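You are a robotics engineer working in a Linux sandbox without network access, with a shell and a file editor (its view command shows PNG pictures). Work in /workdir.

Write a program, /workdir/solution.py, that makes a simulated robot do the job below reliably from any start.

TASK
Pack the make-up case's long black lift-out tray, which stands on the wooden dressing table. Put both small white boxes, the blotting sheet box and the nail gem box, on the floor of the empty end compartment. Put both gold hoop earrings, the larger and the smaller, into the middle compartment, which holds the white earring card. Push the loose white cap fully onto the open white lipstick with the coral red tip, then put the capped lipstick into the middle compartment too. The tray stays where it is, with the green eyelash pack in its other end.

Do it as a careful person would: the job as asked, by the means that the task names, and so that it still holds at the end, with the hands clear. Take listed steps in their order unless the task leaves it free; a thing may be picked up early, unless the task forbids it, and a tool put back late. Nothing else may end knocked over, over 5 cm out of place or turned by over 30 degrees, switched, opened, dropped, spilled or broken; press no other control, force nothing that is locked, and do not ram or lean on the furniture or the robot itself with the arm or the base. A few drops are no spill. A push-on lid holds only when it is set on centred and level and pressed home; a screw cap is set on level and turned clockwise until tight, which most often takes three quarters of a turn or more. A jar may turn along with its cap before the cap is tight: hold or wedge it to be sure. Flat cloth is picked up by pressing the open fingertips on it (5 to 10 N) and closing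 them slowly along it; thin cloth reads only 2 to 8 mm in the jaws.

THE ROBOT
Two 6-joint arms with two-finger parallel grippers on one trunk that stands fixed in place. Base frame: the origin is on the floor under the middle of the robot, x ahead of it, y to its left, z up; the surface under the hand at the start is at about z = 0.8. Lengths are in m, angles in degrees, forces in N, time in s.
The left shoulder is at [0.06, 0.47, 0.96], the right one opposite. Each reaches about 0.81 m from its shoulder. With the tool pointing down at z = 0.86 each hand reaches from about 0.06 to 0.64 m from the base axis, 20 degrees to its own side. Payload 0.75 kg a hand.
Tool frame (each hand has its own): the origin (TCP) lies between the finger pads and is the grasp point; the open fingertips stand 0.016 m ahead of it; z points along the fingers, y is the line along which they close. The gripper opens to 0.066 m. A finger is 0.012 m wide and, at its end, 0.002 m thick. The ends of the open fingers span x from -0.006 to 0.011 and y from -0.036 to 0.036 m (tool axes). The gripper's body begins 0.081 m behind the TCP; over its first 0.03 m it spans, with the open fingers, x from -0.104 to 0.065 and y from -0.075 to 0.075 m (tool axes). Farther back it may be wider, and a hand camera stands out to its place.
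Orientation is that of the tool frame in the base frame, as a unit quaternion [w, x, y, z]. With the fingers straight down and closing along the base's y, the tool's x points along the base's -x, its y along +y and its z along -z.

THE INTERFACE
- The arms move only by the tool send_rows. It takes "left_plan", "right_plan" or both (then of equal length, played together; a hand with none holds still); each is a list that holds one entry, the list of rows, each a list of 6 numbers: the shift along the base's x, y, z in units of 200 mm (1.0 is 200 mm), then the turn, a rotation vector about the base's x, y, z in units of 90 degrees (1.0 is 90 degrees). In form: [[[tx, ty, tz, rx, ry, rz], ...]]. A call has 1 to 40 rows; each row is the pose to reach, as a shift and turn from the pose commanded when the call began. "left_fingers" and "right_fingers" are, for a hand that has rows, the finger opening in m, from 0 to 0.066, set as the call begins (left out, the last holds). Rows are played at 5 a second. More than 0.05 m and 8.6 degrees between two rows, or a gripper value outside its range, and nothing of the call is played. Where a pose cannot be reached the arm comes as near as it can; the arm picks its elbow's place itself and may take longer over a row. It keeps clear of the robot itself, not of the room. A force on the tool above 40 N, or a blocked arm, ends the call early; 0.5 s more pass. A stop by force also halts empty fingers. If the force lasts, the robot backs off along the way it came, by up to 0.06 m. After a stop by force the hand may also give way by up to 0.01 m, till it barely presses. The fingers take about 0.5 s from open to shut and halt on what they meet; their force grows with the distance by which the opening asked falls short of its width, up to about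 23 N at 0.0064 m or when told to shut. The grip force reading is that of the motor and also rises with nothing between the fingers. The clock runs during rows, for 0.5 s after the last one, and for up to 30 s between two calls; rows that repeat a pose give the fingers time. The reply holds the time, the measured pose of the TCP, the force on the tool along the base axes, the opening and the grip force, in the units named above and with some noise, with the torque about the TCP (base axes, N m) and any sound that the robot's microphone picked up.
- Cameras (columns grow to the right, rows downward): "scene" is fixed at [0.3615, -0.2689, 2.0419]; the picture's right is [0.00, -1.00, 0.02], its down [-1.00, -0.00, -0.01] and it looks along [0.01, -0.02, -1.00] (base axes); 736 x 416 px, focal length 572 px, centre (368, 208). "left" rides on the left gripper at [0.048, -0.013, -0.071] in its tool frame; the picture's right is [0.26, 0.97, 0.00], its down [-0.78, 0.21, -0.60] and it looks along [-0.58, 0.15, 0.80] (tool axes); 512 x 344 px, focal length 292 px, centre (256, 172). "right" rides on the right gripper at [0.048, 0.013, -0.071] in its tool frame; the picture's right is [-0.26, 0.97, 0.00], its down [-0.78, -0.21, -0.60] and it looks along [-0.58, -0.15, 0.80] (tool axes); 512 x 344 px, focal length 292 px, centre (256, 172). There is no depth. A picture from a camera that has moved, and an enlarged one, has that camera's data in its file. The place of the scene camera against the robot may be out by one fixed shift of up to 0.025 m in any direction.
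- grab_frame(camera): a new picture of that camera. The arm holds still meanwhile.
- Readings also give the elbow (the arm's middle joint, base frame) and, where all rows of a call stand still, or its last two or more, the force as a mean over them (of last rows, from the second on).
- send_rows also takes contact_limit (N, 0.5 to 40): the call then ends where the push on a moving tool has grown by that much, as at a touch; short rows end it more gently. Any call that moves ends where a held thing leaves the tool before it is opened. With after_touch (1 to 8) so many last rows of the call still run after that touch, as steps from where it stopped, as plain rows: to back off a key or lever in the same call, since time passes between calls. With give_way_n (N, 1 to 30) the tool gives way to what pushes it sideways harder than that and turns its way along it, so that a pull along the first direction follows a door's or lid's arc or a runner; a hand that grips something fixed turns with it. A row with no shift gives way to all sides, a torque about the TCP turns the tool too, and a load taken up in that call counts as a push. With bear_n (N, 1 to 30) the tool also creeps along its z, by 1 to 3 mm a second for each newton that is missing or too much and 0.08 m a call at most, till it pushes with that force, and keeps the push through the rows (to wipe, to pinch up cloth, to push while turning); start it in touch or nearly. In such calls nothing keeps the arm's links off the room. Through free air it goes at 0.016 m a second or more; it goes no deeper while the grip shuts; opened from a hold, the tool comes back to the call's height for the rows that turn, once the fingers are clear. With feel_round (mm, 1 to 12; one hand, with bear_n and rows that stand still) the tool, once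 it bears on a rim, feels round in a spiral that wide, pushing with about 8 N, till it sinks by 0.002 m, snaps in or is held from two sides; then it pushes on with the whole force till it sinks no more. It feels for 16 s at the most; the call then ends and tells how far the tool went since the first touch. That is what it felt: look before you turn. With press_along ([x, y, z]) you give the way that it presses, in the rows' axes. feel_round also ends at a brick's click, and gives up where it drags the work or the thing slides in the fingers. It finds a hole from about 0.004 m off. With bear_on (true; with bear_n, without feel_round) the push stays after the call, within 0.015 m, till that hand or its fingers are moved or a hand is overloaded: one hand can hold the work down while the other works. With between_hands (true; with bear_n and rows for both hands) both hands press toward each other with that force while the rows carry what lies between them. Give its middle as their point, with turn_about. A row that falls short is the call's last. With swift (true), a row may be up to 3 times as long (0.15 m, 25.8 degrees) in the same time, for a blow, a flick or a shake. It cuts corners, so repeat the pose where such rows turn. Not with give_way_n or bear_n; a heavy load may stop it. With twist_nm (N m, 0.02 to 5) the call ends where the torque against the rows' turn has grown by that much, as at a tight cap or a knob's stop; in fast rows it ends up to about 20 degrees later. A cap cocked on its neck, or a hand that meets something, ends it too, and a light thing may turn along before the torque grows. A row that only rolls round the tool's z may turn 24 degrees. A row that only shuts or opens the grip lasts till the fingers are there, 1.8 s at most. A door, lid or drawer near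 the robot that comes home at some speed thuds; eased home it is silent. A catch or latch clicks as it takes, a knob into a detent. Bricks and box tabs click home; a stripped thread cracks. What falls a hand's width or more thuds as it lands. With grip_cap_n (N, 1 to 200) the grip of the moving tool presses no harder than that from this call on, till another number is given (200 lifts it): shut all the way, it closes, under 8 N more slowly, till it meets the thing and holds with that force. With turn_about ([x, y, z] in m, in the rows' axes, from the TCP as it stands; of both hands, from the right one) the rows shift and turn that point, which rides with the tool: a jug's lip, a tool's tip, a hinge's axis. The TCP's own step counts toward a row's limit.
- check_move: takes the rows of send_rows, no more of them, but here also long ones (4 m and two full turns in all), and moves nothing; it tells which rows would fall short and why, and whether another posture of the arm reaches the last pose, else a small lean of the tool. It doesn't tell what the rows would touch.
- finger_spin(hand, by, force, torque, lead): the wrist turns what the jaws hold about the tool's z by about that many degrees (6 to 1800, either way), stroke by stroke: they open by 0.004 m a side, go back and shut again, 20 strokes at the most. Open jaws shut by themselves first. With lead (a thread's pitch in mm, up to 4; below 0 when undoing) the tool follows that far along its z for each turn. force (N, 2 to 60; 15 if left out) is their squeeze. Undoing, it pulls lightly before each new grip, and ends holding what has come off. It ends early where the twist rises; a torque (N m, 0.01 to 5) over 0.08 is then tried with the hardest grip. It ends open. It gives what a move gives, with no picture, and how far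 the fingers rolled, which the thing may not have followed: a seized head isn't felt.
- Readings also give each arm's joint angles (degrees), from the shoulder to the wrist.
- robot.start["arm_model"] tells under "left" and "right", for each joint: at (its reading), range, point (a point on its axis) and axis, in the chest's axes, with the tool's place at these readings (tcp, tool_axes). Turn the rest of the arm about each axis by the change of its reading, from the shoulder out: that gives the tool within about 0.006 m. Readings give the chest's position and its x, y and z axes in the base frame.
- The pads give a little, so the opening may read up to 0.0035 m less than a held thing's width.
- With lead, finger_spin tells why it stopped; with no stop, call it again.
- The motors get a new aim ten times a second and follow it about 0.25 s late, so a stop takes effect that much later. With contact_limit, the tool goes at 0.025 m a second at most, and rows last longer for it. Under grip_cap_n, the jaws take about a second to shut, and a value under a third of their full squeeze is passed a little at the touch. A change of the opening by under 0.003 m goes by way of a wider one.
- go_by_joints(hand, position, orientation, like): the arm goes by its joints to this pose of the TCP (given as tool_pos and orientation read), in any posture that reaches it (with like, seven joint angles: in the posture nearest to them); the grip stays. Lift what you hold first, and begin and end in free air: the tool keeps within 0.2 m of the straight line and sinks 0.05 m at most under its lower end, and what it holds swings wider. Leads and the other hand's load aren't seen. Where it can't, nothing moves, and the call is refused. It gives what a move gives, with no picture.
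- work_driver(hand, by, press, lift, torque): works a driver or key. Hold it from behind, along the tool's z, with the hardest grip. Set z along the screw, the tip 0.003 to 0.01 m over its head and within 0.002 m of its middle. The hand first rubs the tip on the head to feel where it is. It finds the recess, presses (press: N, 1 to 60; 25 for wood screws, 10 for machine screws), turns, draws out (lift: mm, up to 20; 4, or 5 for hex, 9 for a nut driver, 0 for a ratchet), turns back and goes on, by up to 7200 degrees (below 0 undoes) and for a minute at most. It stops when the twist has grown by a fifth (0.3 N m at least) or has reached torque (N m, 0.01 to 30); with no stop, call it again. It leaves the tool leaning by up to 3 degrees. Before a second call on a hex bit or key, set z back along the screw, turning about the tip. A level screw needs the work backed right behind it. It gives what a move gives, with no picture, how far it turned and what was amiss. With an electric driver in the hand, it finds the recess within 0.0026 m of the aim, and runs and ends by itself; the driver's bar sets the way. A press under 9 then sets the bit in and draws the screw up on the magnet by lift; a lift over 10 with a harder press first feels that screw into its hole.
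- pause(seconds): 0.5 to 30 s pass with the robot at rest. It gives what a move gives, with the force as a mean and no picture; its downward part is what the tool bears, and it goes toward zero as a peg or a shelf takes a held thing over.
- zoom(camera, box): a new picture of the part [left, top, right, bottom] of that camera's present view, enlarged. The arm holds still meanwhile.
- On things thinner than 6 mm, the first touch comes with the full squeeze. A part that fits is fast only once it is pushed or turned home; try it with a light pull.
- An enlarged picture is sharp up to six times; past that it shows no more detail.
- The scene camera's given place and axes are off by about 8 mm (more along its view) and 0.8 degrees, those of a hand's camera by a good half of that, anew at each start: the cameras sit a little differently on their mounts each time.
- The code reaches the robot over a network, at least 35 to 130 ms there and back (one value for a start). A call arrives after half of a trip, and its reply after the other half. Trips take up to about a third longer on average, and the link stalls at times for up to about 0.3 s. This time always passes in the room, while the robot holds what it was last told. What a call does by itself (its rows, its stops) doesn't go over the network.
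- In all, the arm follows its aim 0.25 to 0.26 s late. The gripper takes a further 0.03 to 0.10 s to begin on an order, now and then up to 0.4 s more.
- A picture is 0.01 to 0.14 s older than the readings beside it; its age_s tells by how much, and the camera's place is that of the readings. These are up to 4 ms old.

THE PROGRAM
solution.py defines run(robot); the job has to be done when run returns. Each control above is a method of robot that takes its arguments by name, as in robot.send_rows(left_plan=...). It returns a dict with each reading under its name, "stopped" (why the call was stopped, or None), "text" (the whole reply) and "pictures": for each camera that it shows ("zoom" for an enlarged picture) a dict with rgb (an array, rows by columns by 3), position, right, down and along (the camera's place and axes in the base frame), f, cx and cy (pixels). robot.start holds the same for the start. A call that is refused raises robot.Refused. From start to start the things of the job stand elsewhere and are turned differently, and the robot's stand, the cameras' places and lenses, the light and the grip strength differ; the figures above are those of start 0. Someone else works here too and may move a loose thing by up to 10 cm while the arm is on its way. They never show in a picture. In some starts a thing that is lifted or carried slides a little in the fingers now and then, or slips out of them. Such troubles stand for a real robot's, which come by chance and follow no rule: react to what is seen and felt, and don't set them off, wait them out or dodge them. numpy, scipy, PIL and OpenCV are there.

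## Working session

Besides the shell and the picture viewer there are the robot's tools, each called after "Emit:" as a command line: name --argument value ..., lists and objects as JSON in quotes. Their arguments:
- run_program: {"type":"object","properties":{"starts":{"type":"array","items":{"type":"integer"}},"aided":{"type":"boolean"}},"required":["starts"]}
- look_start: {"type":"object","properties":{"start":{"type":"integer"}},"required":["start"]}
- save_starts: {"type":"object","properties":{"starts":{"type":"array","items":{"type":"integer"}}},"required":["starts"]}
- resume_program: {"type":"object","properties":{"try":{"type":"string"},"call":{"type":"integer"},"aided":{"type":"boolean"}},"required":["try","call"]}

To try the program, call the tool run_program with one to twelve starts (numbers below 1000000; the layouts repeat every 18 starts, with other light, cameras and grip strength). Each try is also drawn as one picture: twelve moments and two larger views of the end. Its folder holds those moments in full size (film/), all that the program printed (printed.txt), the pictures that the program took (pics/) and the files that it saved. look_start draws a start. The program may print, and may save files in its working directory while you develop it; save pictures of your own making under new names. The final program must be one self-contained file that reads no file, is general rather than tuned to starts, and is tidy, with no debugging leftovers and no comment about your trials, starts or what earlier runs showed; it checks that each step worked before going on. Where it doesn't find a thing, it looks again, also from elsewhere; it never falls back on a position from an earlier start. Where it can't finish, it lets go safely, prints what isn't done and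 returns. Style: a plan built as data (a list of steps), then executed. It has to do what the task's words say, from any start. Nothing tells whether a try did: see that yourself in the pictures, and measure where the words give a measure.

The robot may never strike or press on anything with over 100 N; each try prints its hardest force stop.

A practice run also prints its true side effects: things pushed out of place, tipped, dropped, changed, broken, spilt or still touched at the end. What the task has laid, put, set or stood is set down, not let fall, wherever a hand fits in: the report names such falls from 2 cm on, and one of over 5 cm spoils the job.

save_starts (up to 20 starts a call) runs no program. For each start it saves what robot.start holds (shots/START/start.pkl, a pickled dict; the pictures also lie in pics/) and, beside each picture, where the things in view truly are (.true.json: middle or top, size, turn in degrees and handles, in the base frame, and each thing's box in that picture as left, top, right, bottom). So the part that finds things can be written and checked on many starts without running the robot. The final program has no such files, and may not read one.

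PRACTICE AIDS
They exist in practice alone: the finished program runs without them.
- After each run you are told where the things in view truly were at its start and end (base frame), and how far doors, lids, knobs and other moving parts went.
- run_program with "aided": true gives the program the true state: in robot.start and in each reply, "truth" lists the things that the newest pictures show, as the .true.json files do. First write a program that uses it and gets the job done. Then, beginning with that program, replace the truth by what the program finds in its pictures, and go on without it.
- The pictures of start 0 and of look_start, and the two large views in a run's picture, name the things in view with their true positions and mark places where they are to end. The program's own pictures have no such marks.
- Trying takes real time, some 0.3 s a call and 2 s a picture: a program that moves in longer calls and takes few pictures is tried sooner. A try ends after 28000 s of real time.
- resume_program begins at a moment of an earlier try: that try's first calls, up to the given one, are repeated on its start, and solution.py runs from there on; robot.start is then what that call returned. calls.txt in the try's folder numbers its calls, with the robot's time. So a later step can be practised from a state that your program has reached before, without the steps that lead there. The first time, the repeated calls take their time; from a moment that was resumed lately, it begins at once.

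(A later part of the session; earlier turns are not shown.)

```bash
cd /workdir/dev; cat p2_arm.py
```

```text
# ----------------------------------------------------------------------------- estimation

class Filter:
    """A Kalman filter whose state has named parts: arms, the scene camera and things.

    A measurement is a pose that was fitted with the prediction and its doubt as the prior.
    `predict` gives that prediction from the parts with the given names.
    """

    def __init__(self):
        self.parts, self.state, self.covariance = {}, np.zeros(0), np.zeros((0, 0))

    def __getitem__(self, name):
        return self.state[self.parts[name]]

    def restart(self, name, deviations):
        if name not in self.parts:
            self.parts[name] = len(self.state) + np.arange(len(deviations))
            self.state = np.pad(self.state, (0, len(deviations)))
            self.covariance = np.pad(self.covariance, (0, len(deviations)))
        part = self.parts[name]
        self.state[part] = self.covariance[part] = self.covariance[:, part] = 0
        self.loosen(name, deviations)

    def loosen(self, name, deviations):
        self.covariance[self.parts[name], self.parts[name]] += np.square(deviations)

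    def slope(self, predict, names):
        """How the predicted pose moves, in its own axes, with each number of the state."""
        back, slope = inverse(predict()), np.zeros((6, len(self.state)))
        for index in np.concatenate([self.parts[name] for name in names]):
            self.state[index] += 1e-5
            slope[:, index] = untwist(back @ predict()) / 1e-5
            self.state[index] -= 1e-5
        return slope

    def doubt(self, predict, names, noise):
        slope = self.slope(predict, names)
        return slope @ self.covariance @ slope.T + noise

    def update(self, predict, names, noise, pose, covariance):
        before = self.state
        for _ in range(3):
            slope = self.slope(predict, names)
            gain = self.covariance @ slope.T @ inverse(slope @ self.covariance @ slope.T + noise)
            surprise = untwist(inverse(predict()) @ pose) + slope @ (self.state - before)
            self.state = before + gain @ surprise
        keep = np.eye(len(before)) - gain @ slope
        self.covariance = keep @ self.covariance @ keep.T + gain @ (noise + covariance) @ gain.T


# ----------------------------------------------------------------------------- moving

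class Arm:
    """One arm. Poses are true ones; postures are the joint angles as they are read.

    Its errors are an offset and a sag for each joint, a height, and its camera's shift and turn.
    Friction lets each joint trail its aim by up to its play; its slack is the share of that
    by which it trails now. The aims allow for it, and the play is learnt as joints turn back.
    """

    ERRORS = np.r_[np.full(6, 1.8 * DEG), np.full(6, 0.5 * DEG), 0.002,
                   np.full(3, 0.005), np.full(3, 0.5 * DEG)]
    PLAY = np.array([0.18, 0.1, 0.42, 0.25, 0.25, 0.18]) * DEG
    PLAY_BY_LOAD = np.array([0, 1.1, 0, 0, 0, 0]) * DEG
    SAG_BY_LOAD = np.array([0, 1.4, 0, 0, 0, 0]) * DEG
    STILL = np.array([0.02, 0.04, 0.04, 0.06, 0.06, 0.15]) * DEG
    STIFFNESS = np.array([43, 265, 280, 10, 37, 10])    # N m / rad
    ROW_UNITS = np.array([0.2, 0.2, 0.2, 90 * DEG, 90 * DEG, 90 * DEG])
    ROW_SHIFT, ROW_TURN = 0.047, 8.2 * DEG
    STAGE = 0.012
    TOUCH = 0.002    # how far the aim may lie below a hand that is held up

    def __init__(self, robot, side, estimate):
        self.robot, self.side, self.estimate = robot, side, estimate
        estimate.restart(side, self.ERRORS)
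        self.chain = Chain(robot.start["arm_model"][side], np.array(robot.start["chest position"]))
        self.friction, self.slack, self.sounds = np.ones(6), np.zeros(6), ""
        self.read(robot.start)
        self.first_picture = robot.start["pictures"][side]
        self.given_mount = inverse(self.chain.pose(self.q)) @ camera_pose(self.first_picture)
        self.calibrated = False
        self.held, self.hold = None, None

    def read(self, reply):
        tool = shift(*reply[self.side + "_tool_pos"])
        tool[:3, :3] = Rotation.from_quat(np.roll(reply[self.side + "_orientation"], -1)).as_matrix()
        self.q = self.chain.joints(tool @ shift(*TIP))
        self.opening = reply[self.side + "_opening"]
        self.sounds += reply.get("heard") or ""
        self.reply = reply

    def pose(self, q=None):
        q = self.q if q is None else q
        errors = self.estimate[self.side]
        bent = q + errors[:6] + errors[6:12] * self.chain.load(q)
        return shift(z=errors[12]) @ self.chain.pose(bent)

    def posture(self, pose):
        errors = self.estimate[self.side]
        q = self.chain.joints(shift(z=-errors[12]) @ pose) - errors[:6]
        return q - errors[6:12] * self.chain.load(q)

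    def mount(self):
        """The camera's pose in the hand."""
        return self.given_mount @ twist(self.estimate[self.side][13:])

    def send(self, rows, **options):
        options[self.side + "_plan"] = [(np.array(rows) / self.ROW_UNITS).tolist()]
        try:
            self.read(self.robot.send_rows(**options))
        except self.robot.Refused as refusal:
            raise Trouble(f"a move was refused ({refusal})") from refusal

    def set_fingers(self, opening, squeeze=FULL_SQUEEZE):
        before = self.q
        self.send(np.zeros((1, 6)), grip_cap_n=squeeze, **{self.side + "_fingers": float(opening)})
        self.slack = np.clip(self.slack - (self.q - before) / self.play(before), -1, 1)

    def play(self, q):
        return self.friction * (self.PLAY + self.PLAY_BY_LOAD * np.abs(self.chain.load(q)))

    def aim(self, q, slack):
        return q + slack * self.play(q) - self.SAG_BY_LOAD * self.chain.load(q)

    def stations(self, postures):
        """The postures without their slightest changes, each with the slack that it leaves."""
        stations = [(self.q, self.slack)]
        for posture in postures:
            q, slack = stations[-1]
            moving = np.abs(posture - q) > self.STILL
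            stations.append((np.where(moving, posture, q),
                             np.where(moving, np.sign(posture - q), slack)))
        return stations

    def paced(self, motions, pace):
        """Rows along the motions that begin and end gently."""
        motions = np.r_[np.zeros((1, 6)), motions]
        steps = np.diff(motions, axis=0)
        lengths = np.maximum(norm(steps[:, :3]) / self.ROW_SHIFT, norm(steps[:, 3:]) / self.ROW_TURN)
        way = np.r_[0, np.cumsum(lengths + 1e-9)]
        shares = np.r_[0.5, np.ones(max(0, int(np.ceil(way[-1] / pace - 1.25)))), 0.5, 0.25]
        marks = np.cumsum(shares) / shares.sum() * way[-1]
        return np.stack([np.interp(marks, way, column) for column in motions.T], -1)

    def learn_play(self, before, q, slack):
        pushed, short = q != before, (q - self.q) / self.play(q)
        if np.abs(q - before).max() < 5 * DEG:
            turned_back = pushed & (self.slack * slack < 0)
            self.friction = np.clip(self.friction * (1 + 0.15 * turned_back * short * slack), 0.7, 1.7)
            stuck = pushed & ((self.q - before) * slack < 0.3 * np.abs(q - before))
            slack = np.where(pushed, np.where(stuck, 0.85, 1) * slack, np.clip(slack + short, -1, 1))
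        self.slack = slack

    def follow(self, postures, pace=1.0):
        """Move through the postures."""
        while len(postures):
            before, stations = self.q, self.stations(postures)
            tools = self.chain.pose(np.array([self.aim(*s) for s in stations])) @ shift(*-TIP)
            motions = difference(tools[0], tools[1:])
            count = max(1, np.logical_and.accumulate(norm(motions[:, 3:]) < 150 * DEG).sum())
            while len(rows := self.paced(motions[:count], pace)) > 40:
                count, pace = (count * 3 // 4, pace) if count > 1 else (1, pace * 1.3)
            self.send(rows)
            if self.reply["stopped"]:
                self.slack = np.zeros(6)
                raise Trouble(self.reply["stopped"])
            self.learn_play(before, *stations[count])
            postures = postures[count:]

    def line(self, start, end, spacing=0.02):
        """Postures that lead the fingertips straight from one posture to another."""
        ends = place_of(self.chain.pose(np.array([start, end])))
        count = 1 + int(max(norm(ends[1] - ends[0]) / spacing, np.abs(end - start).max() / 0.15))
        poses = self.chain.pose(np.linspace(start, end, count + 1)[1:])
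        poses[:, :3, 3] = np.linspace(*ends, count + 1)[1:]
        return self.chain.joints(poses)

    def slide(self, pose, pace=0.5):
        """Go straight to a pose nearby."""
        postures = self.line(self.q, self.posture(pose), 0.005)
        if np.abs(np.diff(np.r_[[self.q], postures], axis=0)).max() > 0.5:
            raise Trouble("the wrist would have to swing round")
        self.follow(postures, pace)

    def rise(self, height):
        self.slide(shift(z=height) @ self.pose())

    def lower(self, pose):
        """Go down in short stages till there or held up. Gives the height that is left."""
        left = self.pose()[2, 3] - pose[2, 3]
        for height in np.linspace(left, 0, 2 + int(abs(left) / self.STAGE))[1:]:
            self.slide(shift(z=height) @ pose, 0.3)
            left = self.pose()[2, 3] - pose[2, 3]
            if left - height > self.STAGE / 2:
                break
        if (leaning := left - height - self.TOUCH) > 0.001:
            self.send(np.outer([0.5, 1], [0, 0, leaning, 0, 0, 0]))
        return left

    def press(self, force):
        """Push straight down with about this force in N, and ease off again."""
        nudged = self.chain.pose(self.q + 1e-4 * np.eye(6))
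        rises = (nudged - self.chain.pose(self.q))[:, 2, 3] / 1e-4
        forces = np.interp(np.arange(15), [0, 5, 10, 14], [0, force, force, 0])
        tools = self.chain.pose(self.q - np.outer(forces, rises / self.STIFFNESS)) @ shift(*-TIP)
        self.send(difference(tools[0], tools[1:]))

    def settle(self, pose, within=0.001, height_within=0.002, rounds=5):
        """Correct the hand's miss of a pose till it is small, with as few joints as will do."""
        for _ in range(rounds):
            miss = difference(self.pose(), pose)
            if abs(miss[2]) > height_within or norm(miss[:2]) > 0.003 or norm(miss[3:]) > 1.2 * DEG:
                self.slide(pose)
            elif norm(miss[:2]) > within:
                wrist = np.eye(6)[3:5]
                slopes = place_of(self.chain.pose(self.q + 1e-4 * wrist) - self.chain.pose(self.q))
                turns = np.linalg.lstsq(slopes[:, :2].T / 1e-4, miss[:2], rcond=0.2)[0]
                self.follow([self.q + 0.9 * turns @ wrist])
            else:
                return

    def retreats(self, q):
        """Postures with the hand drawn up, back and aside from a posture."""
        pose, waist = self.chain.pose(q), shift(*self.chain.shoulder)
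        reach = place_of(pose)[:2] - self.chain.shoulder[:2]
        back = -np.r_[np.outer([0, 0.07, 0.15, 0.25], reach / norm(reach)), [[0.05, 0], [0.1, 0]]]
        rise = max(0.01, TABLE + 0.11 - self.pose(q)[2, 3])
        swings = waist @ turn(2, np.array([0, -14, 14]) * DEG) @ inverse(waist)
        postures = self.chain.joints(products(swings, shift(*back.T, rise), pose))
        return [q] + list(postures[self.chain.allows(postures)])

    def route(self, goal, blocks, cargo):
        """The best of many ways to a posture that keeps clear of the blocks.

        A load is kept over the table: if possible, no nearer to its edge than at either end.
        """
        def cost(way):
            ahead = self.chain.pose(way)[:, 0, 3]
            overhang = ahead[[0, -1]].min() - ahead.min() if self.held else 0
            return norm(np.diff(way, axis=0)).sum() + 30 * overhang

        @functools.cache
        def leg(start, end):
            postures = self.line(np.array(start), np.array(end))
            smooth = np.abs(np.diff(np.r_[[start], postures], axis=0)).max() < 0.4
            free = room(self.chain, postures, self.opening, blocks, cargo).min()
            return postures, free if smooth else -np.inf

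        wanted = min(1, room(self.chain, np.array([self.q, goal]), self.opening, blocks, cargo).min())
        ways = [np.array([self.q, first, last, goal])
                for first in self.retreats(self.q) for last in self.retreats(goal)]
        best, most = None, min(0, wanted - 0.15)
        for way in sorted(ways, key=cost):
            legs = [leg(tuple(a), tuple(b)) for a, b in zip(way, way[1:]) if (a != b).any()]
            free = min(free for _, free in legs)
            if free > most:
                best, most = np.concatenate([postures for postures, _ in legs]), free
            if most > wanted - 0.05:
                break
        if best is None:
            raise Trouble("there is no free way for the arm")
        return best

    def travel(self, pose, blocks):
        cargo = transform(self.hold, self.held.shape.vertices) if self.held else None
        self.follow(self.route(self.posture(pose), blocks, cargo))


def camera_pose(data):
    """The pose that is given with a picture."""
    pose = shift(*data["position"])
    axes = np.stack([data["right"], data["down"], data["along"]], 1)
    pose[:3, :3] = Rotation.from_matrix(axes).as_matrix()
    return pose


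def shot(robot, camera, box=None):
    """The data of a new picture, or of the enlarged part of one."""
    if box is None:
        return robot.grab_frame(camera=camera)["pictures"][camera]
    return robot.zoom(camera=camera, box=[int(round(edge)) for edge in box])["pictures"]["zoom"]
```

```bash
cd /workdir/dev; cat p4_world.py; cat t_slip.py; cat x_hoop.py
```

```text
# ----------------------------------------------------------------------------- things

class Thing:
    """A thing on the table. Its part of the estimate is how far it is from its anchor.

    It counts as fallen from when it slips out of a hand till it has been set down in the tray.
    """

    def __init__(self, name, shape, estimate):
        self.name, self.shape, self.estimate = name, shape, estimate
        self.anchor, self.fallen = None, False
        estimate.restart(name, np.zeros(6))

    @property
    def known(self):
        return self.anchor is not None

    def pose(self):
        return self.anchor @ twist(self.estimate[self.name])

    def place(self):
        return place_of(self.pose())

    def block(self, berth=WIDE_BERTH):
        size = self.shape.size
        return Block(self.pose() @ shift(z=size[2] / 2), size, berth)

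    def assume(self, pose, doubt, level=True):
        """Take it to be at this pose, give or take a length; if level, its height is sure."""
        self.anchor = pose
        self.estimate.restart(self.name, np.zeros(6))
        self.loosen(doubt, level)

    def loosen(self, doubt, level=True):
        angle = min(doubt / self.shape.size[0], 0.2)
        free = [True, True, not level, not level, not level, len(self.shape.yaws) > 1]
        self.estimate.loosen(self.name, np.repeat([doubt, angle], 3) * free)

    def observe(self, picture, least=0.55, guess=None):
        """Find it near its place and learn from that. Tells whether it is there."""
        def predict():
            return picture.seen_from(self.pose())

        names, slop, width = (picture.camera, self.name), self.shape.slop, self.shape.size[1]
        to_eye = np.r_[place_of(inverse(predict())), 0, 0, 0] * 2 * slop / width
        noise = np.diag(np.repeat([slop, slop / width], 3) ** 2) + np.outer(to_eye, to_eye)
        spread = np.linalg.cholesky(self.estimate.doubt(predict, names, noise))
        if guess is None:
            sighting = picture.track(self.shape, self.pose(), spread)
        else:
            start = np.linalg.solve(spread, untwist(inverse(self.pose()) @ guess))
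            sighting = picture.fit(self.shape, self.pose(), spread, start)
        if sighting.quality > least:
            self.estimate.update(predict, names, noise, picture.seen_from(sighting.pose),
                                 sighting.covariance)
        return sighting.quality > least

    def adopt(self, picture, sighting, foot):
        """Take it to be what was sighted, wherever it was before."""
        self.assume(upright(sighting.pose, foot), 0.06)
        self.observe(picture, 0.3, sighting.pose)


def tray_walls(tray):
    """The four walls and the two dividers."""
    (length, width), wall = TRAY_OUTER, (TRAY_OUTER[1] - TRAY_INNER[1]) / 2
    walls = [(0, (width - wall) / 2, length, wall), ((length - wall) / 2, 0, wall, width),
             (COMPARTMENT_PITCH / 2, 0, wall, width)]
    return [Block(tray @ shift(side * x, side * y, TRAY_HEIGHT / 2), np.r_[size, TRAY_HEIGHT], TIGHT_BERTH)
            for x, y, *size in walls for side in (1, -1)]


# ----------------------------------------------------------------------------- looking

PLATFORM = Block(shift(-0.05, 0, 0.7), np.array([0.5, 1.2, 0.27]))
CLUTTER = Block(shift(0.6, 0, TABLE), np.array([0.8, 3, 0.156]), (0.004, 0.01))
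TABLE_CORNERS = np.array([[0.2, -0.95], [0.74, 0.95]])
SCENE_ERRORS = np.r_[0.015, 0.015, 0.02, np.full(3, 0.8 * DEG)]
LEANS = np.array([-24, -12, 0, 12, 24]) * DEG


def views(place, distances, leans=LEANS):
    """Poses of a hand whose camera sees a place between the fingers and beyond them."""
    distances = np.asarray(distances)
    return products(shift(*place), YAWS, turn(0, leans[::2]), DOWN @ turn(1, leans),
                    shift(0.4 * distances - 0.008, 0, -distances))


class Workplace:
    """What is known of the table, and the looking that keeps it up to date."""

    def __init__(self, robot):
        self.robot, self.estimate = robot, Filter()
        self.estimate.restart("scene", SCENE_ERRORS)
        self.arms = [Arm(robot, side, self.estimate) for side in ("left", "right")]
        self.tray = Thing("tray", TRAY_SHAPE, self.estimate)
        self.card = Thing("earring card", CARD_SHAPE, self.estimate)
        self.things = {name: Thing(name, shape, self.estimate) for name, shape in [
            ("first box", BOX_SHAPE), ("second box", BOX_SHAPE), ("first hoop", HOOP_SHAPE),
            ("second hoop", HOOP_SHAPE), ("cap", CAP_SHAPE), ("lipstick", LIPSTICK_SHAPE)]}
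        self.overview, self.tiles, self.case = None, [], None
        self.parked, self.surveyed = set(), False

    @property
    def ready_arms(self):
        return [arm for arm in self.arms if arm.calibrated]

    def case_block(self):
        return Block(self.case, CASE, (0.01, 0.035))

    def furniture(self):
        """The robot's platform, the case, and the bottles and lamps at the back on either side."""
        if self.case is None:
            return [PLATFORM]
        return [PLATFORM, self.case_block()] + [
            Block(self.case @ shift(0.1, side * 0.82, -CASE[2] / 2), np.array([0.4, 0.8, 0.4]))
            for side in (1, -1)]

    def obstacles(self, *but):
        """All that a hand has to keep clear of near the table, but for these things."""
        things = [thing for thing in self.things.values()
                  if thing.known and thing not in but and thing.shape.size[2] > 0.01]
        return (self.furniture() + tray_walls(self.tray.pose())
                + [thing.block(TIGHT_BERTH if thing.shape is BOX_SHAPE else WIDE_BERTH) for thing in things])

    def travel(self, arm, pose):
        """Move an arm above the things on the table, with the other one out of the way."""
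        for other in self.arms:
            if other is not arm:
                self.park(other)
        self.parked.discard(arm)
        self.surveyed = False
        arm.travel(pose, self.furniture() + [CLUTTER])

    def park(self, arm):
        if arm not in self.parked:
            if self.case is None and arm.pose()[0, 3] > 0.25:
                arm.slide(shift(0.25 - arm.pose()[0, 3]) @ arm.pose(), 1.0)
            side = np.sign(arm.chain.shoulder[1])
            arm.travel(shift(0.085, side * 0.2, 1.03) @ turn(2, -side * 60 * DEG) @ DOWN,
                       self.furniture() + [CLUTTER])
            self.parked.add(arm)

    def scene_picture(self, box=None):
        data = shot(self.robot, "scene", box)
        return Picture("scene", data, lambda: camera_pose(data) @ twist(self.estimate["scene"]))

    def hand_picture(self, arm, data, q=None, past_load=True):
        """A hand's picture in which the fingers, their load and what is hidden are ignored."""
        q = arm.q if q is None else q
        picture = Picture(arm.side, data, lambda: arm.pose(q) @ arm.mount(),
                          0.002 if arm.calibrated else 0.015)
        for side in (1, -1):
            picture.hide(arm.pose(q), finger_body(arm.opening, side, [0, 0.06]))
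        if arm.held and past_load:
            picture.hide(arm.pose(q) @ arm.hold, arm.held.shape.vertices)
        if self.case is not None:
            picture.blocks.append(self.case_block())
        if self.tray.known:
            picture.blocks += tray_walls(self.tray.pose() @ shift(z=-TRIM_HEIGHT / 2))
        return picture

    def look(self, arm, closely_at=None):
        """A new picture of a hand; enlarged round a place, if one is given."""
        box = None
        if closely_at is not None:
            view = self.hand_picture(arm, arm.first_picture)
            middle = view.pixels(transform(inverse(view.locate()), np.array([closely_at])))[0]
            corner = np.clip(middle - view.size / 4, 0, view.size / 2)
            box = np.r_[corner, corner + view.size / 2]
        return self.hand_picture(arm, shot(self.robot, arm.side, box))

    def view_costs(self, arm, poses, points, shun=()):
        """How poorly each pose suits for seeing the points afresh."""
        costs = strain(arm.chain, poses, OPEN, self.furniture() + [CLUTTER])
        usable = np.isfinite(costs)
        if usable.any():
            q, view = arm.chain.joints(poses[usable]), self.hand_picture(arm, arm.first_picture)
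            hidden = 1 - view.shows(points, poses[usable] @ arm.mount()).mean(1)
            novelty = np.min([norm((q - other) * [1.5, 1.5, 1.5, 1, 1, 0.4]) for other in shun]
                             or [0], 0)
            way = np.abs(q - arm.q).max(1)
            costs[usable] = 0.4 * costs[usable] + 6 * hidden + 0.2 * way - novelty
        return costs

    def go_and_see(self, arms, poses, points, shun=()):
        """Bring the best of these hands to its best pose for seeing the points. Gives its arm."""
        costs = np.array([self.view_costs(arm, poses, points, shun) for arm in arms])
        which, best = np.unravel_index(costs.argmin(), costs.shape)
        if np.isinf(costs[which, best]):
            raise Trouble("no hand can get there to look")
        self.travel(arms[which], poses[best])
        return arms[which]

    def top_views(self, compartment, distances):
        """Poses of a hand above a compartment, and the points round its floor."""
        middle = self.tray.pose() @ shift(compartment)
        aside = shift(*grid([-0.03, 0, 0.03], [-0.03, 0, 0.03]))
        return (products(middle, aside, views(np.zeros(3), distances)),
                transform(middle, rectangle(COMPARTMENT * 0.95, FLOOR_LEVEL, 2)))

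    def survey(self):
        """Take the scene camera's pictures with the arms out of the way."""
        if not self.surveyed:
            for arm in self.arms:
                self.park(arm)
            self.overview = self.scene_picture()
            size = self.overview.size
            self.tiles = [self.scene_picture(np.r_[corner, corner + size * 9 / 16])
                          for corner in np.stack(grid([0, 7 / 16], [0, 7 / 16]), -1) * size]
            self.surveyed = True
            self.place_case()

    def place_case(self):
        self.case, covered = self.overview.find_case()
        if covered < 0.2:
            self.surveyed = False
            raise Trouble("the make-up case, which the arms must avoid, can't be made out")
        for picture in [self.overview] + self.tiles:
            picture.blocks = [self.case_block()]

    def find_tray(self):
        """Find the tray, and which way round it stands."""
        self.survey()
        picture, shun = self.overview, []
        for y in (0, -0.3, 0.3, -0.5, 0.5, None):
            sightings = picture.find(TRAY_SHAPE, *TABLE_CORNERS)
            if sightings and sightings[0].quality > 0.55:
                break
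            if y is None:
                raise Trouble("the tray can't be found")
            place = np.array([0.36, y, TABLE])
            picture = self.look(self.go_and_see(self.arms, views(place, [0.25]), place[None]))
        sighting = sightings[0]
        ends = sighting.pose @ turn(2, [0, np.pi])
        floor = np.stack(grid(COMPARTMENT_PITCH + np.linspace(-0.035, 0.035, 8),
                              np.linspace(-0.055, 0.055, 12), [0.02]), -1)
        greens = picture.tint_at(-PINK, transform(ends, floor))
        greens = np.nan_to_num(greens, nan=np.nanmedian(greens) + 0.3)
        sighting.pose = ends[greens.mean(1).argmax()]
        self.tray.adopt(picture, sighting, TABLE)

    def calibrate(self, arm):
        """Learn an arm's errors from the earring card and from its own fingers.

        Where the pictures don't agree, all that they taught is forgotten and it begins anew.
        """
        estimate, shun = self.estimate, []
        for _ in range(2):
            before = estimate.state.copy(), estimate.covariance.copy(), self.card.anchor
            shots = self.study_card(arm, shun)
            arm.calibrated = bool(shots) and self.study_fingers(arm, [data for data, _ in shots])
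            if arm.calibrated:
                for data, q in shots:
                    self.tray.observe(self.hand_picture(arm, data, q), 0.65)
                self.place_case()
                return
            estimate.state, estimate.covariance, self.card.anchor = before
        raise Trouble(f"the {arm.side} arm can't be calibrated")

    def study_card(self, arm, shun):
        """See the card from all sides. Gives the pictures with their postures, if they agree."""
        shots, seen = [], 0
        while seen < 8:
            if len(shots) - seen > 3:
                return []
            poses, points = self.top_views(MIDDLE, [0.2])
            if seen:
                poses = views(self.card.place(), [0.12, 0.17])
                points = transform(self.card.pose(), rectangle(CARD * 1.2, 0.002, 2))
            self.go_and_see([arm], poses, points, shun)
            shun.append(arm.q)
            shots.append((shot(self.robot, arm.side), arm.q))
            picture = self.hand_picture(arm, *shots[-1])
            if self.card.known:
                seen += self.card.observe(picture, 0.75)
                continue
            picture.blocks, middle = [], self.tray.place()[:2]
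            found = picture.find(CARD_SHAPE, middle - 0.09, middle + 0.09, FLOOR)
            if found and found[0].quality > 0.9:
                self.card.adopt(picture, found[0], FLOOR)
                seen += 1
        return shots

    def study_fingers(self, arm, shots):
        """Fit the fingers to the brightest of many pictures, in which only they stay dark."""
        def predict():
            return inverse(arm.mount())

        brightest = np.max([data["rgb"] for data in shots + [arm.first_picture]], 0)
        picture = Picture(arm.side, dict(shots[0], rgb=brightest), arm.mount)
        noise = np.diag(np.repeat([0.0001, 0.1 * DEG], 3) ** 2)
        spread = np.linalg.cholesky(self.estimate.doubt(predict, [arm.side], noise))
        best = max((picture.track(fingers_shape(arm.opening), np.eye(4), widening * spread)
                    for widening in (1, 1.5, 2, 3)), key=lambda sighting: sighting.quality)
        if best.quality > 0.8:
            self.estimate.update(predict, [arm.side], noise, picture.seen_from(best.pose),
                                 best.covariance)
        return best.quality > 0.8

    def ground(self, place):
        """The height of the table or of the tray's floor at a place."""
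        inside = self.tray.block().distance(np.r_[place[:2], FLOOR]) < 0
        return FLOOR if inside else TABLE

    def twins(self, thing):
        """The other things of its shape whose places are sure."""
        return [other for other in self.things.values() if other is not thing
                and other.shape is thing.shape and other.known and not other.fallen]

    def vacant(self, thing, places):
        """Whether its twin isn't at each place."""
        return nearest(places, [twin.place()[None] for twin in self.twins(thing)]) > 0.008

    def plausible(self, thing, place):
        """Whether a thing can stand at a place, where neither its twin nor the card is seen."""
        clearance = min(wall.distance(place) for wall in tray_walls(self.tray.pose()))
        left_there = thing.known and norm(thing.place() - place) < 0.05
        on_card = thing.shape is not HOOP_SHAPE and self.card.block().distance(place) < 0.005
        return (clearance > thing.shape.size[1] / 2 - 0.008 and (left_there or not on_card)
                and self.vacant(thing, place[None])[0])

    def sightings(self, thing, picture, low, high, foot=TABLE):
        """What may be the thing in a picture, between two corners."""
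        return [sighting for sighting in picture.find(thing.shape, low, high, foot)
                if self.plausible(thing, np.r_[sighting.pose[:2, 3], FLOOR])]

    def spot(self, thing, picture, place, reach, least=0.6):
        """The best sighting of a thing round a place, the nearer the better, or None."""
        found = [sighting for span in (0.015, reach) for sighting in self.sightings(
            thing, picture, place[:2] - span, place[:2] + span, self.ground(place))]
        return max((sighting for sighting in found if sighting.quality > least), default=None,
                   key=lambda sighting: sighting.quality - 3 * norm(place_of(sighting.pose) - place))

    def leads(self, thing):
        """Places where a thing may be: where the scene camera suggests, then all round."""
        if thing.known or not self.tiles:
            self.survey()
        tried = []
        found = [one for tile in self.tiles for one in self.sightings(thing, tile, *TABLE_CORNERS)]
        for sighting in sorted(found, key=lambda one: -one.quality):
            place = np.r_[sighting.pose[:2, 3], TABLE]
            if sighting.quality > 0.35 and len(tried) < 4 and all(norm(place - p) > 0.04 for p in tried):
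                tried.append(place)
                yield place
        cells = np.stack(grid(*(np.arange(*ends, 0.03) for ends in TABLE_CORNERS.T), [TABLE]), -1)
        away = norm(cells - (thing.place() if thing.known else self.tray.place()))
        cells = cells[np.argsort(away - 0.5 * ~self.overview.shows(cells)[0])]
        reach = np.min([norm(cells - arm.chain.shoulder) for arm in self.ready_arms], 0)
        free = np.min([block.distance(cells) for block in self.furniture()], 0)
        cells = cells[(reach < 0.7) & (free > 0.03)]
        for _ in range(16):
            if len(cells):
                yield cells[0]
                cells = cells[norm(cells - cells[0]) > 0.11]

    def look_anew(self, place, shun, distances=(0.12, 0.16)):
        """A picture of a place from a posture unlike the shunned ones, which it then joins."""
        arm = self.go_and_see(self.ready_arms, views(place, distances),
                              place + circle(0.04, 0.01, 8), shun)
        shun.append(arm.q)
        return self.look(arm)

    def search_at(self, thing, places):
        """Look till a thing is seen standing where a lead or a first look put it."""
        shun = []
        for place in places:
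            with suppress(Trouble):
                for _ in range(2):
                    picture = self.look_anew(place, shun)
                    if not (sighting := self.spot(thing, picture, place, 0.14)):
                        break
                    expected, place = place, place_of(sighting.pose)
                    if norm(place[:2] - expected[:2]) < 0.025:
                        thing.adopt(picture, sighting, self.ground(place))
                        return True
        return False

    def search_level(self, thing):
        return thing.known and self.search_at(thing, [thing.place()] * 2)

    def search_tumbled(self, thing):
        """Look from more and more sides for a thing that may lie tilted or on top of another."""
        if not thing.known or thing.shape not in (BOX_SHAPE, HOOP_SHAPE):
            return False
        place, shun, pictures = np.r_[thing.place()[:2], TABLE + 0.02], [], []
        with suppress(Trouble):
            for count in (3, 2, 2):
                pictures += [self.look_anew(place, shun, [0.16]) for _ in range(count)]
                pose = find_tumbled(pictures, thing.shape, place, lambda at: self.vacant(thing, at))
                spread = np.diag(np.repeat([0.002, 0.05], 3))
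                clear = [picture for picture in pictures
                         if picture.fit(thing.shape, pose, spread).quality > 0.75]
                if len(clear) >= 2:
                    thing.assume(pose, 0.003, level=False)
                    return any([thing.observe(picture, guess=pose) for picture in clear])
        return False

    def search(self, thing):
        """Find a thing with the hands' cameras, first where it was and then everywhere."""
        ways = [self.search_level, self.search_tumbled][::-1 if thing.fallen else 1]
        if not (any(way(thing) for way in ways) or self.search_at(thing, self.leads(thing))):
            raise Trouble(f"the {thing.name} can't be found")
import glob,re,sys
rows=[]
for f in sorted(glob.glob('../runs/*/debug.txt')):
    run=f.split('/')[2]
    if run[:3] in('019','020'): continue
    L=open(f).read().split('\n'); i=0
    for i,l in enumerate(L):
        m=re.search(r'choose (\w+ hoop) \(.(\w+)., .lean (\d+)',l)
        if not m: continue
        r=dict(run=run,arm=m[2][0],lean=m[3],holds=[],end='?'); 
        for l2 in L[i+1:i+60]:
            t=re.match(r'\[(\d+) (\d+)\]',l2)
            if not t: continue
            if 'choose' in l2: break
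            if (k:=re.search(r'lower \[(.*?)\].* z ([\d.]+) F \[.*, (.*)\]',l2)) and 'z' not in r: r['z']=k[2]; r['F']=k[3]
            if (k:=re.search(r'fingers 0 -> ([\d.]+) ([\d.]+)',l2)) and 'op' not in r: r['op']=k[1]; r['ff']=k[2]; r['t0']=int(t[2]); r['n0']=int(t[1])
            if (k:=re.search(r'hold \w+ hoop ([\d.]+) err \[(.*?)\]',l2)): r['holds'].append((k[1][3:],k[2].split()[-1]))
            if 'left the tool' in l2 or "isn't in the hand" in l2: r['end']='SLIP +%ds call+%d %s'%(int(t[2])-r.get('t0',0),int(t[1])-r.get('n0',0),(re.search(r'row \d+',l2) or [''])[0]); break
            if 'let_go' in l2: r['end']='ok +%ds'%(int(t[2])-r.get('t0',0)); break
        if 'op' in r: rows.append(r)
rows.sort(key=lambda r:float(r['op']))
for r in rows: print(r['run'],r['arm'],r['lean'].rjust(2),'z',r.get('z'),'F',r.get('F'),'op',r['op'],r['ff'],' '.join('%s/%s'%h for h in r['holds'][:2]),r['end'])
print(len(rows),sum('SLIP' in r['end'] for r in rows))

def experiment(robot):
    job=Job(robot); job.get_ready(); execute(job,PLAN[:3])
    rng=np.random.default_rng(int(abs(robot.start['left_tool_pos'][0])*1e4)+int(abs(robot.start['right_contact_force'][0])*10))
    for name in('first hoop','second hoop'):
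        hoop=job.things[name]; job.search(hoop); key='hoop%d'%round(truth_of(name,hoop.place())['size'][0]*1000)
        for i in range(3):
            try:
                for _ in range(30):
                    goals=shift(rng.uniform(-.2,.2),rng.uniform(-.06,.06),.06)@YAWS
                    if c:=job.choose(hoop,job.tray,goals): break
                arm=job.pick_up(hoop,c); g=job.best_goal(arm,job.tray,goals)
                job.travel(arm,shift(z=.04)@job.tray.pose()@g@inverse(arm.hold))
            except Trouble as e: dbg('PRINT',e)
            arm.set_fingers(.02); p=place_of(arm.pose()@arm.hold); 
            if arm.held: job.note_loss(arm)
            n=PX.n; arm.set_fingers(OPEN); robot.pause(seconds=1); job.look(arm); job.survey()
            t=PX.T[key]; c=np.array(t['centre']); loc=transform(inverse(job.tray.pose()),np.array([c,p]))
            dbg('LANDED',n,key,'in tray',mm(loc[0]),'from',mm(loc[1]),'tilt',t['tilt'],t)
            if c[2]<.7: break
            shun=[]
            for k in range(4):
                a=job.go_and_see(job.ready_arms,products(shift(*c),shift(*grid([-.03,0,.03],[-.03,0,.03])),views(np.zeros(3),[.15])),c+circle(.03,0,8),shun); shun.append(a.q); job.look(a); dbg('PIC',key)
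            if min(t['tilt'],180-t['tilt'])>5 or c[2]>.81: break
            hoop.assume(shift(*c[:2],job.ground(c)),.01)
            try: job.search(hoop)
            except Trouble: break
            if not job.choose(hoop,job.tray,shift(z=.06)@YAWS): dbg('PRINT no grip'); break
    job.withdraw()
run=hooked(experiment)
```

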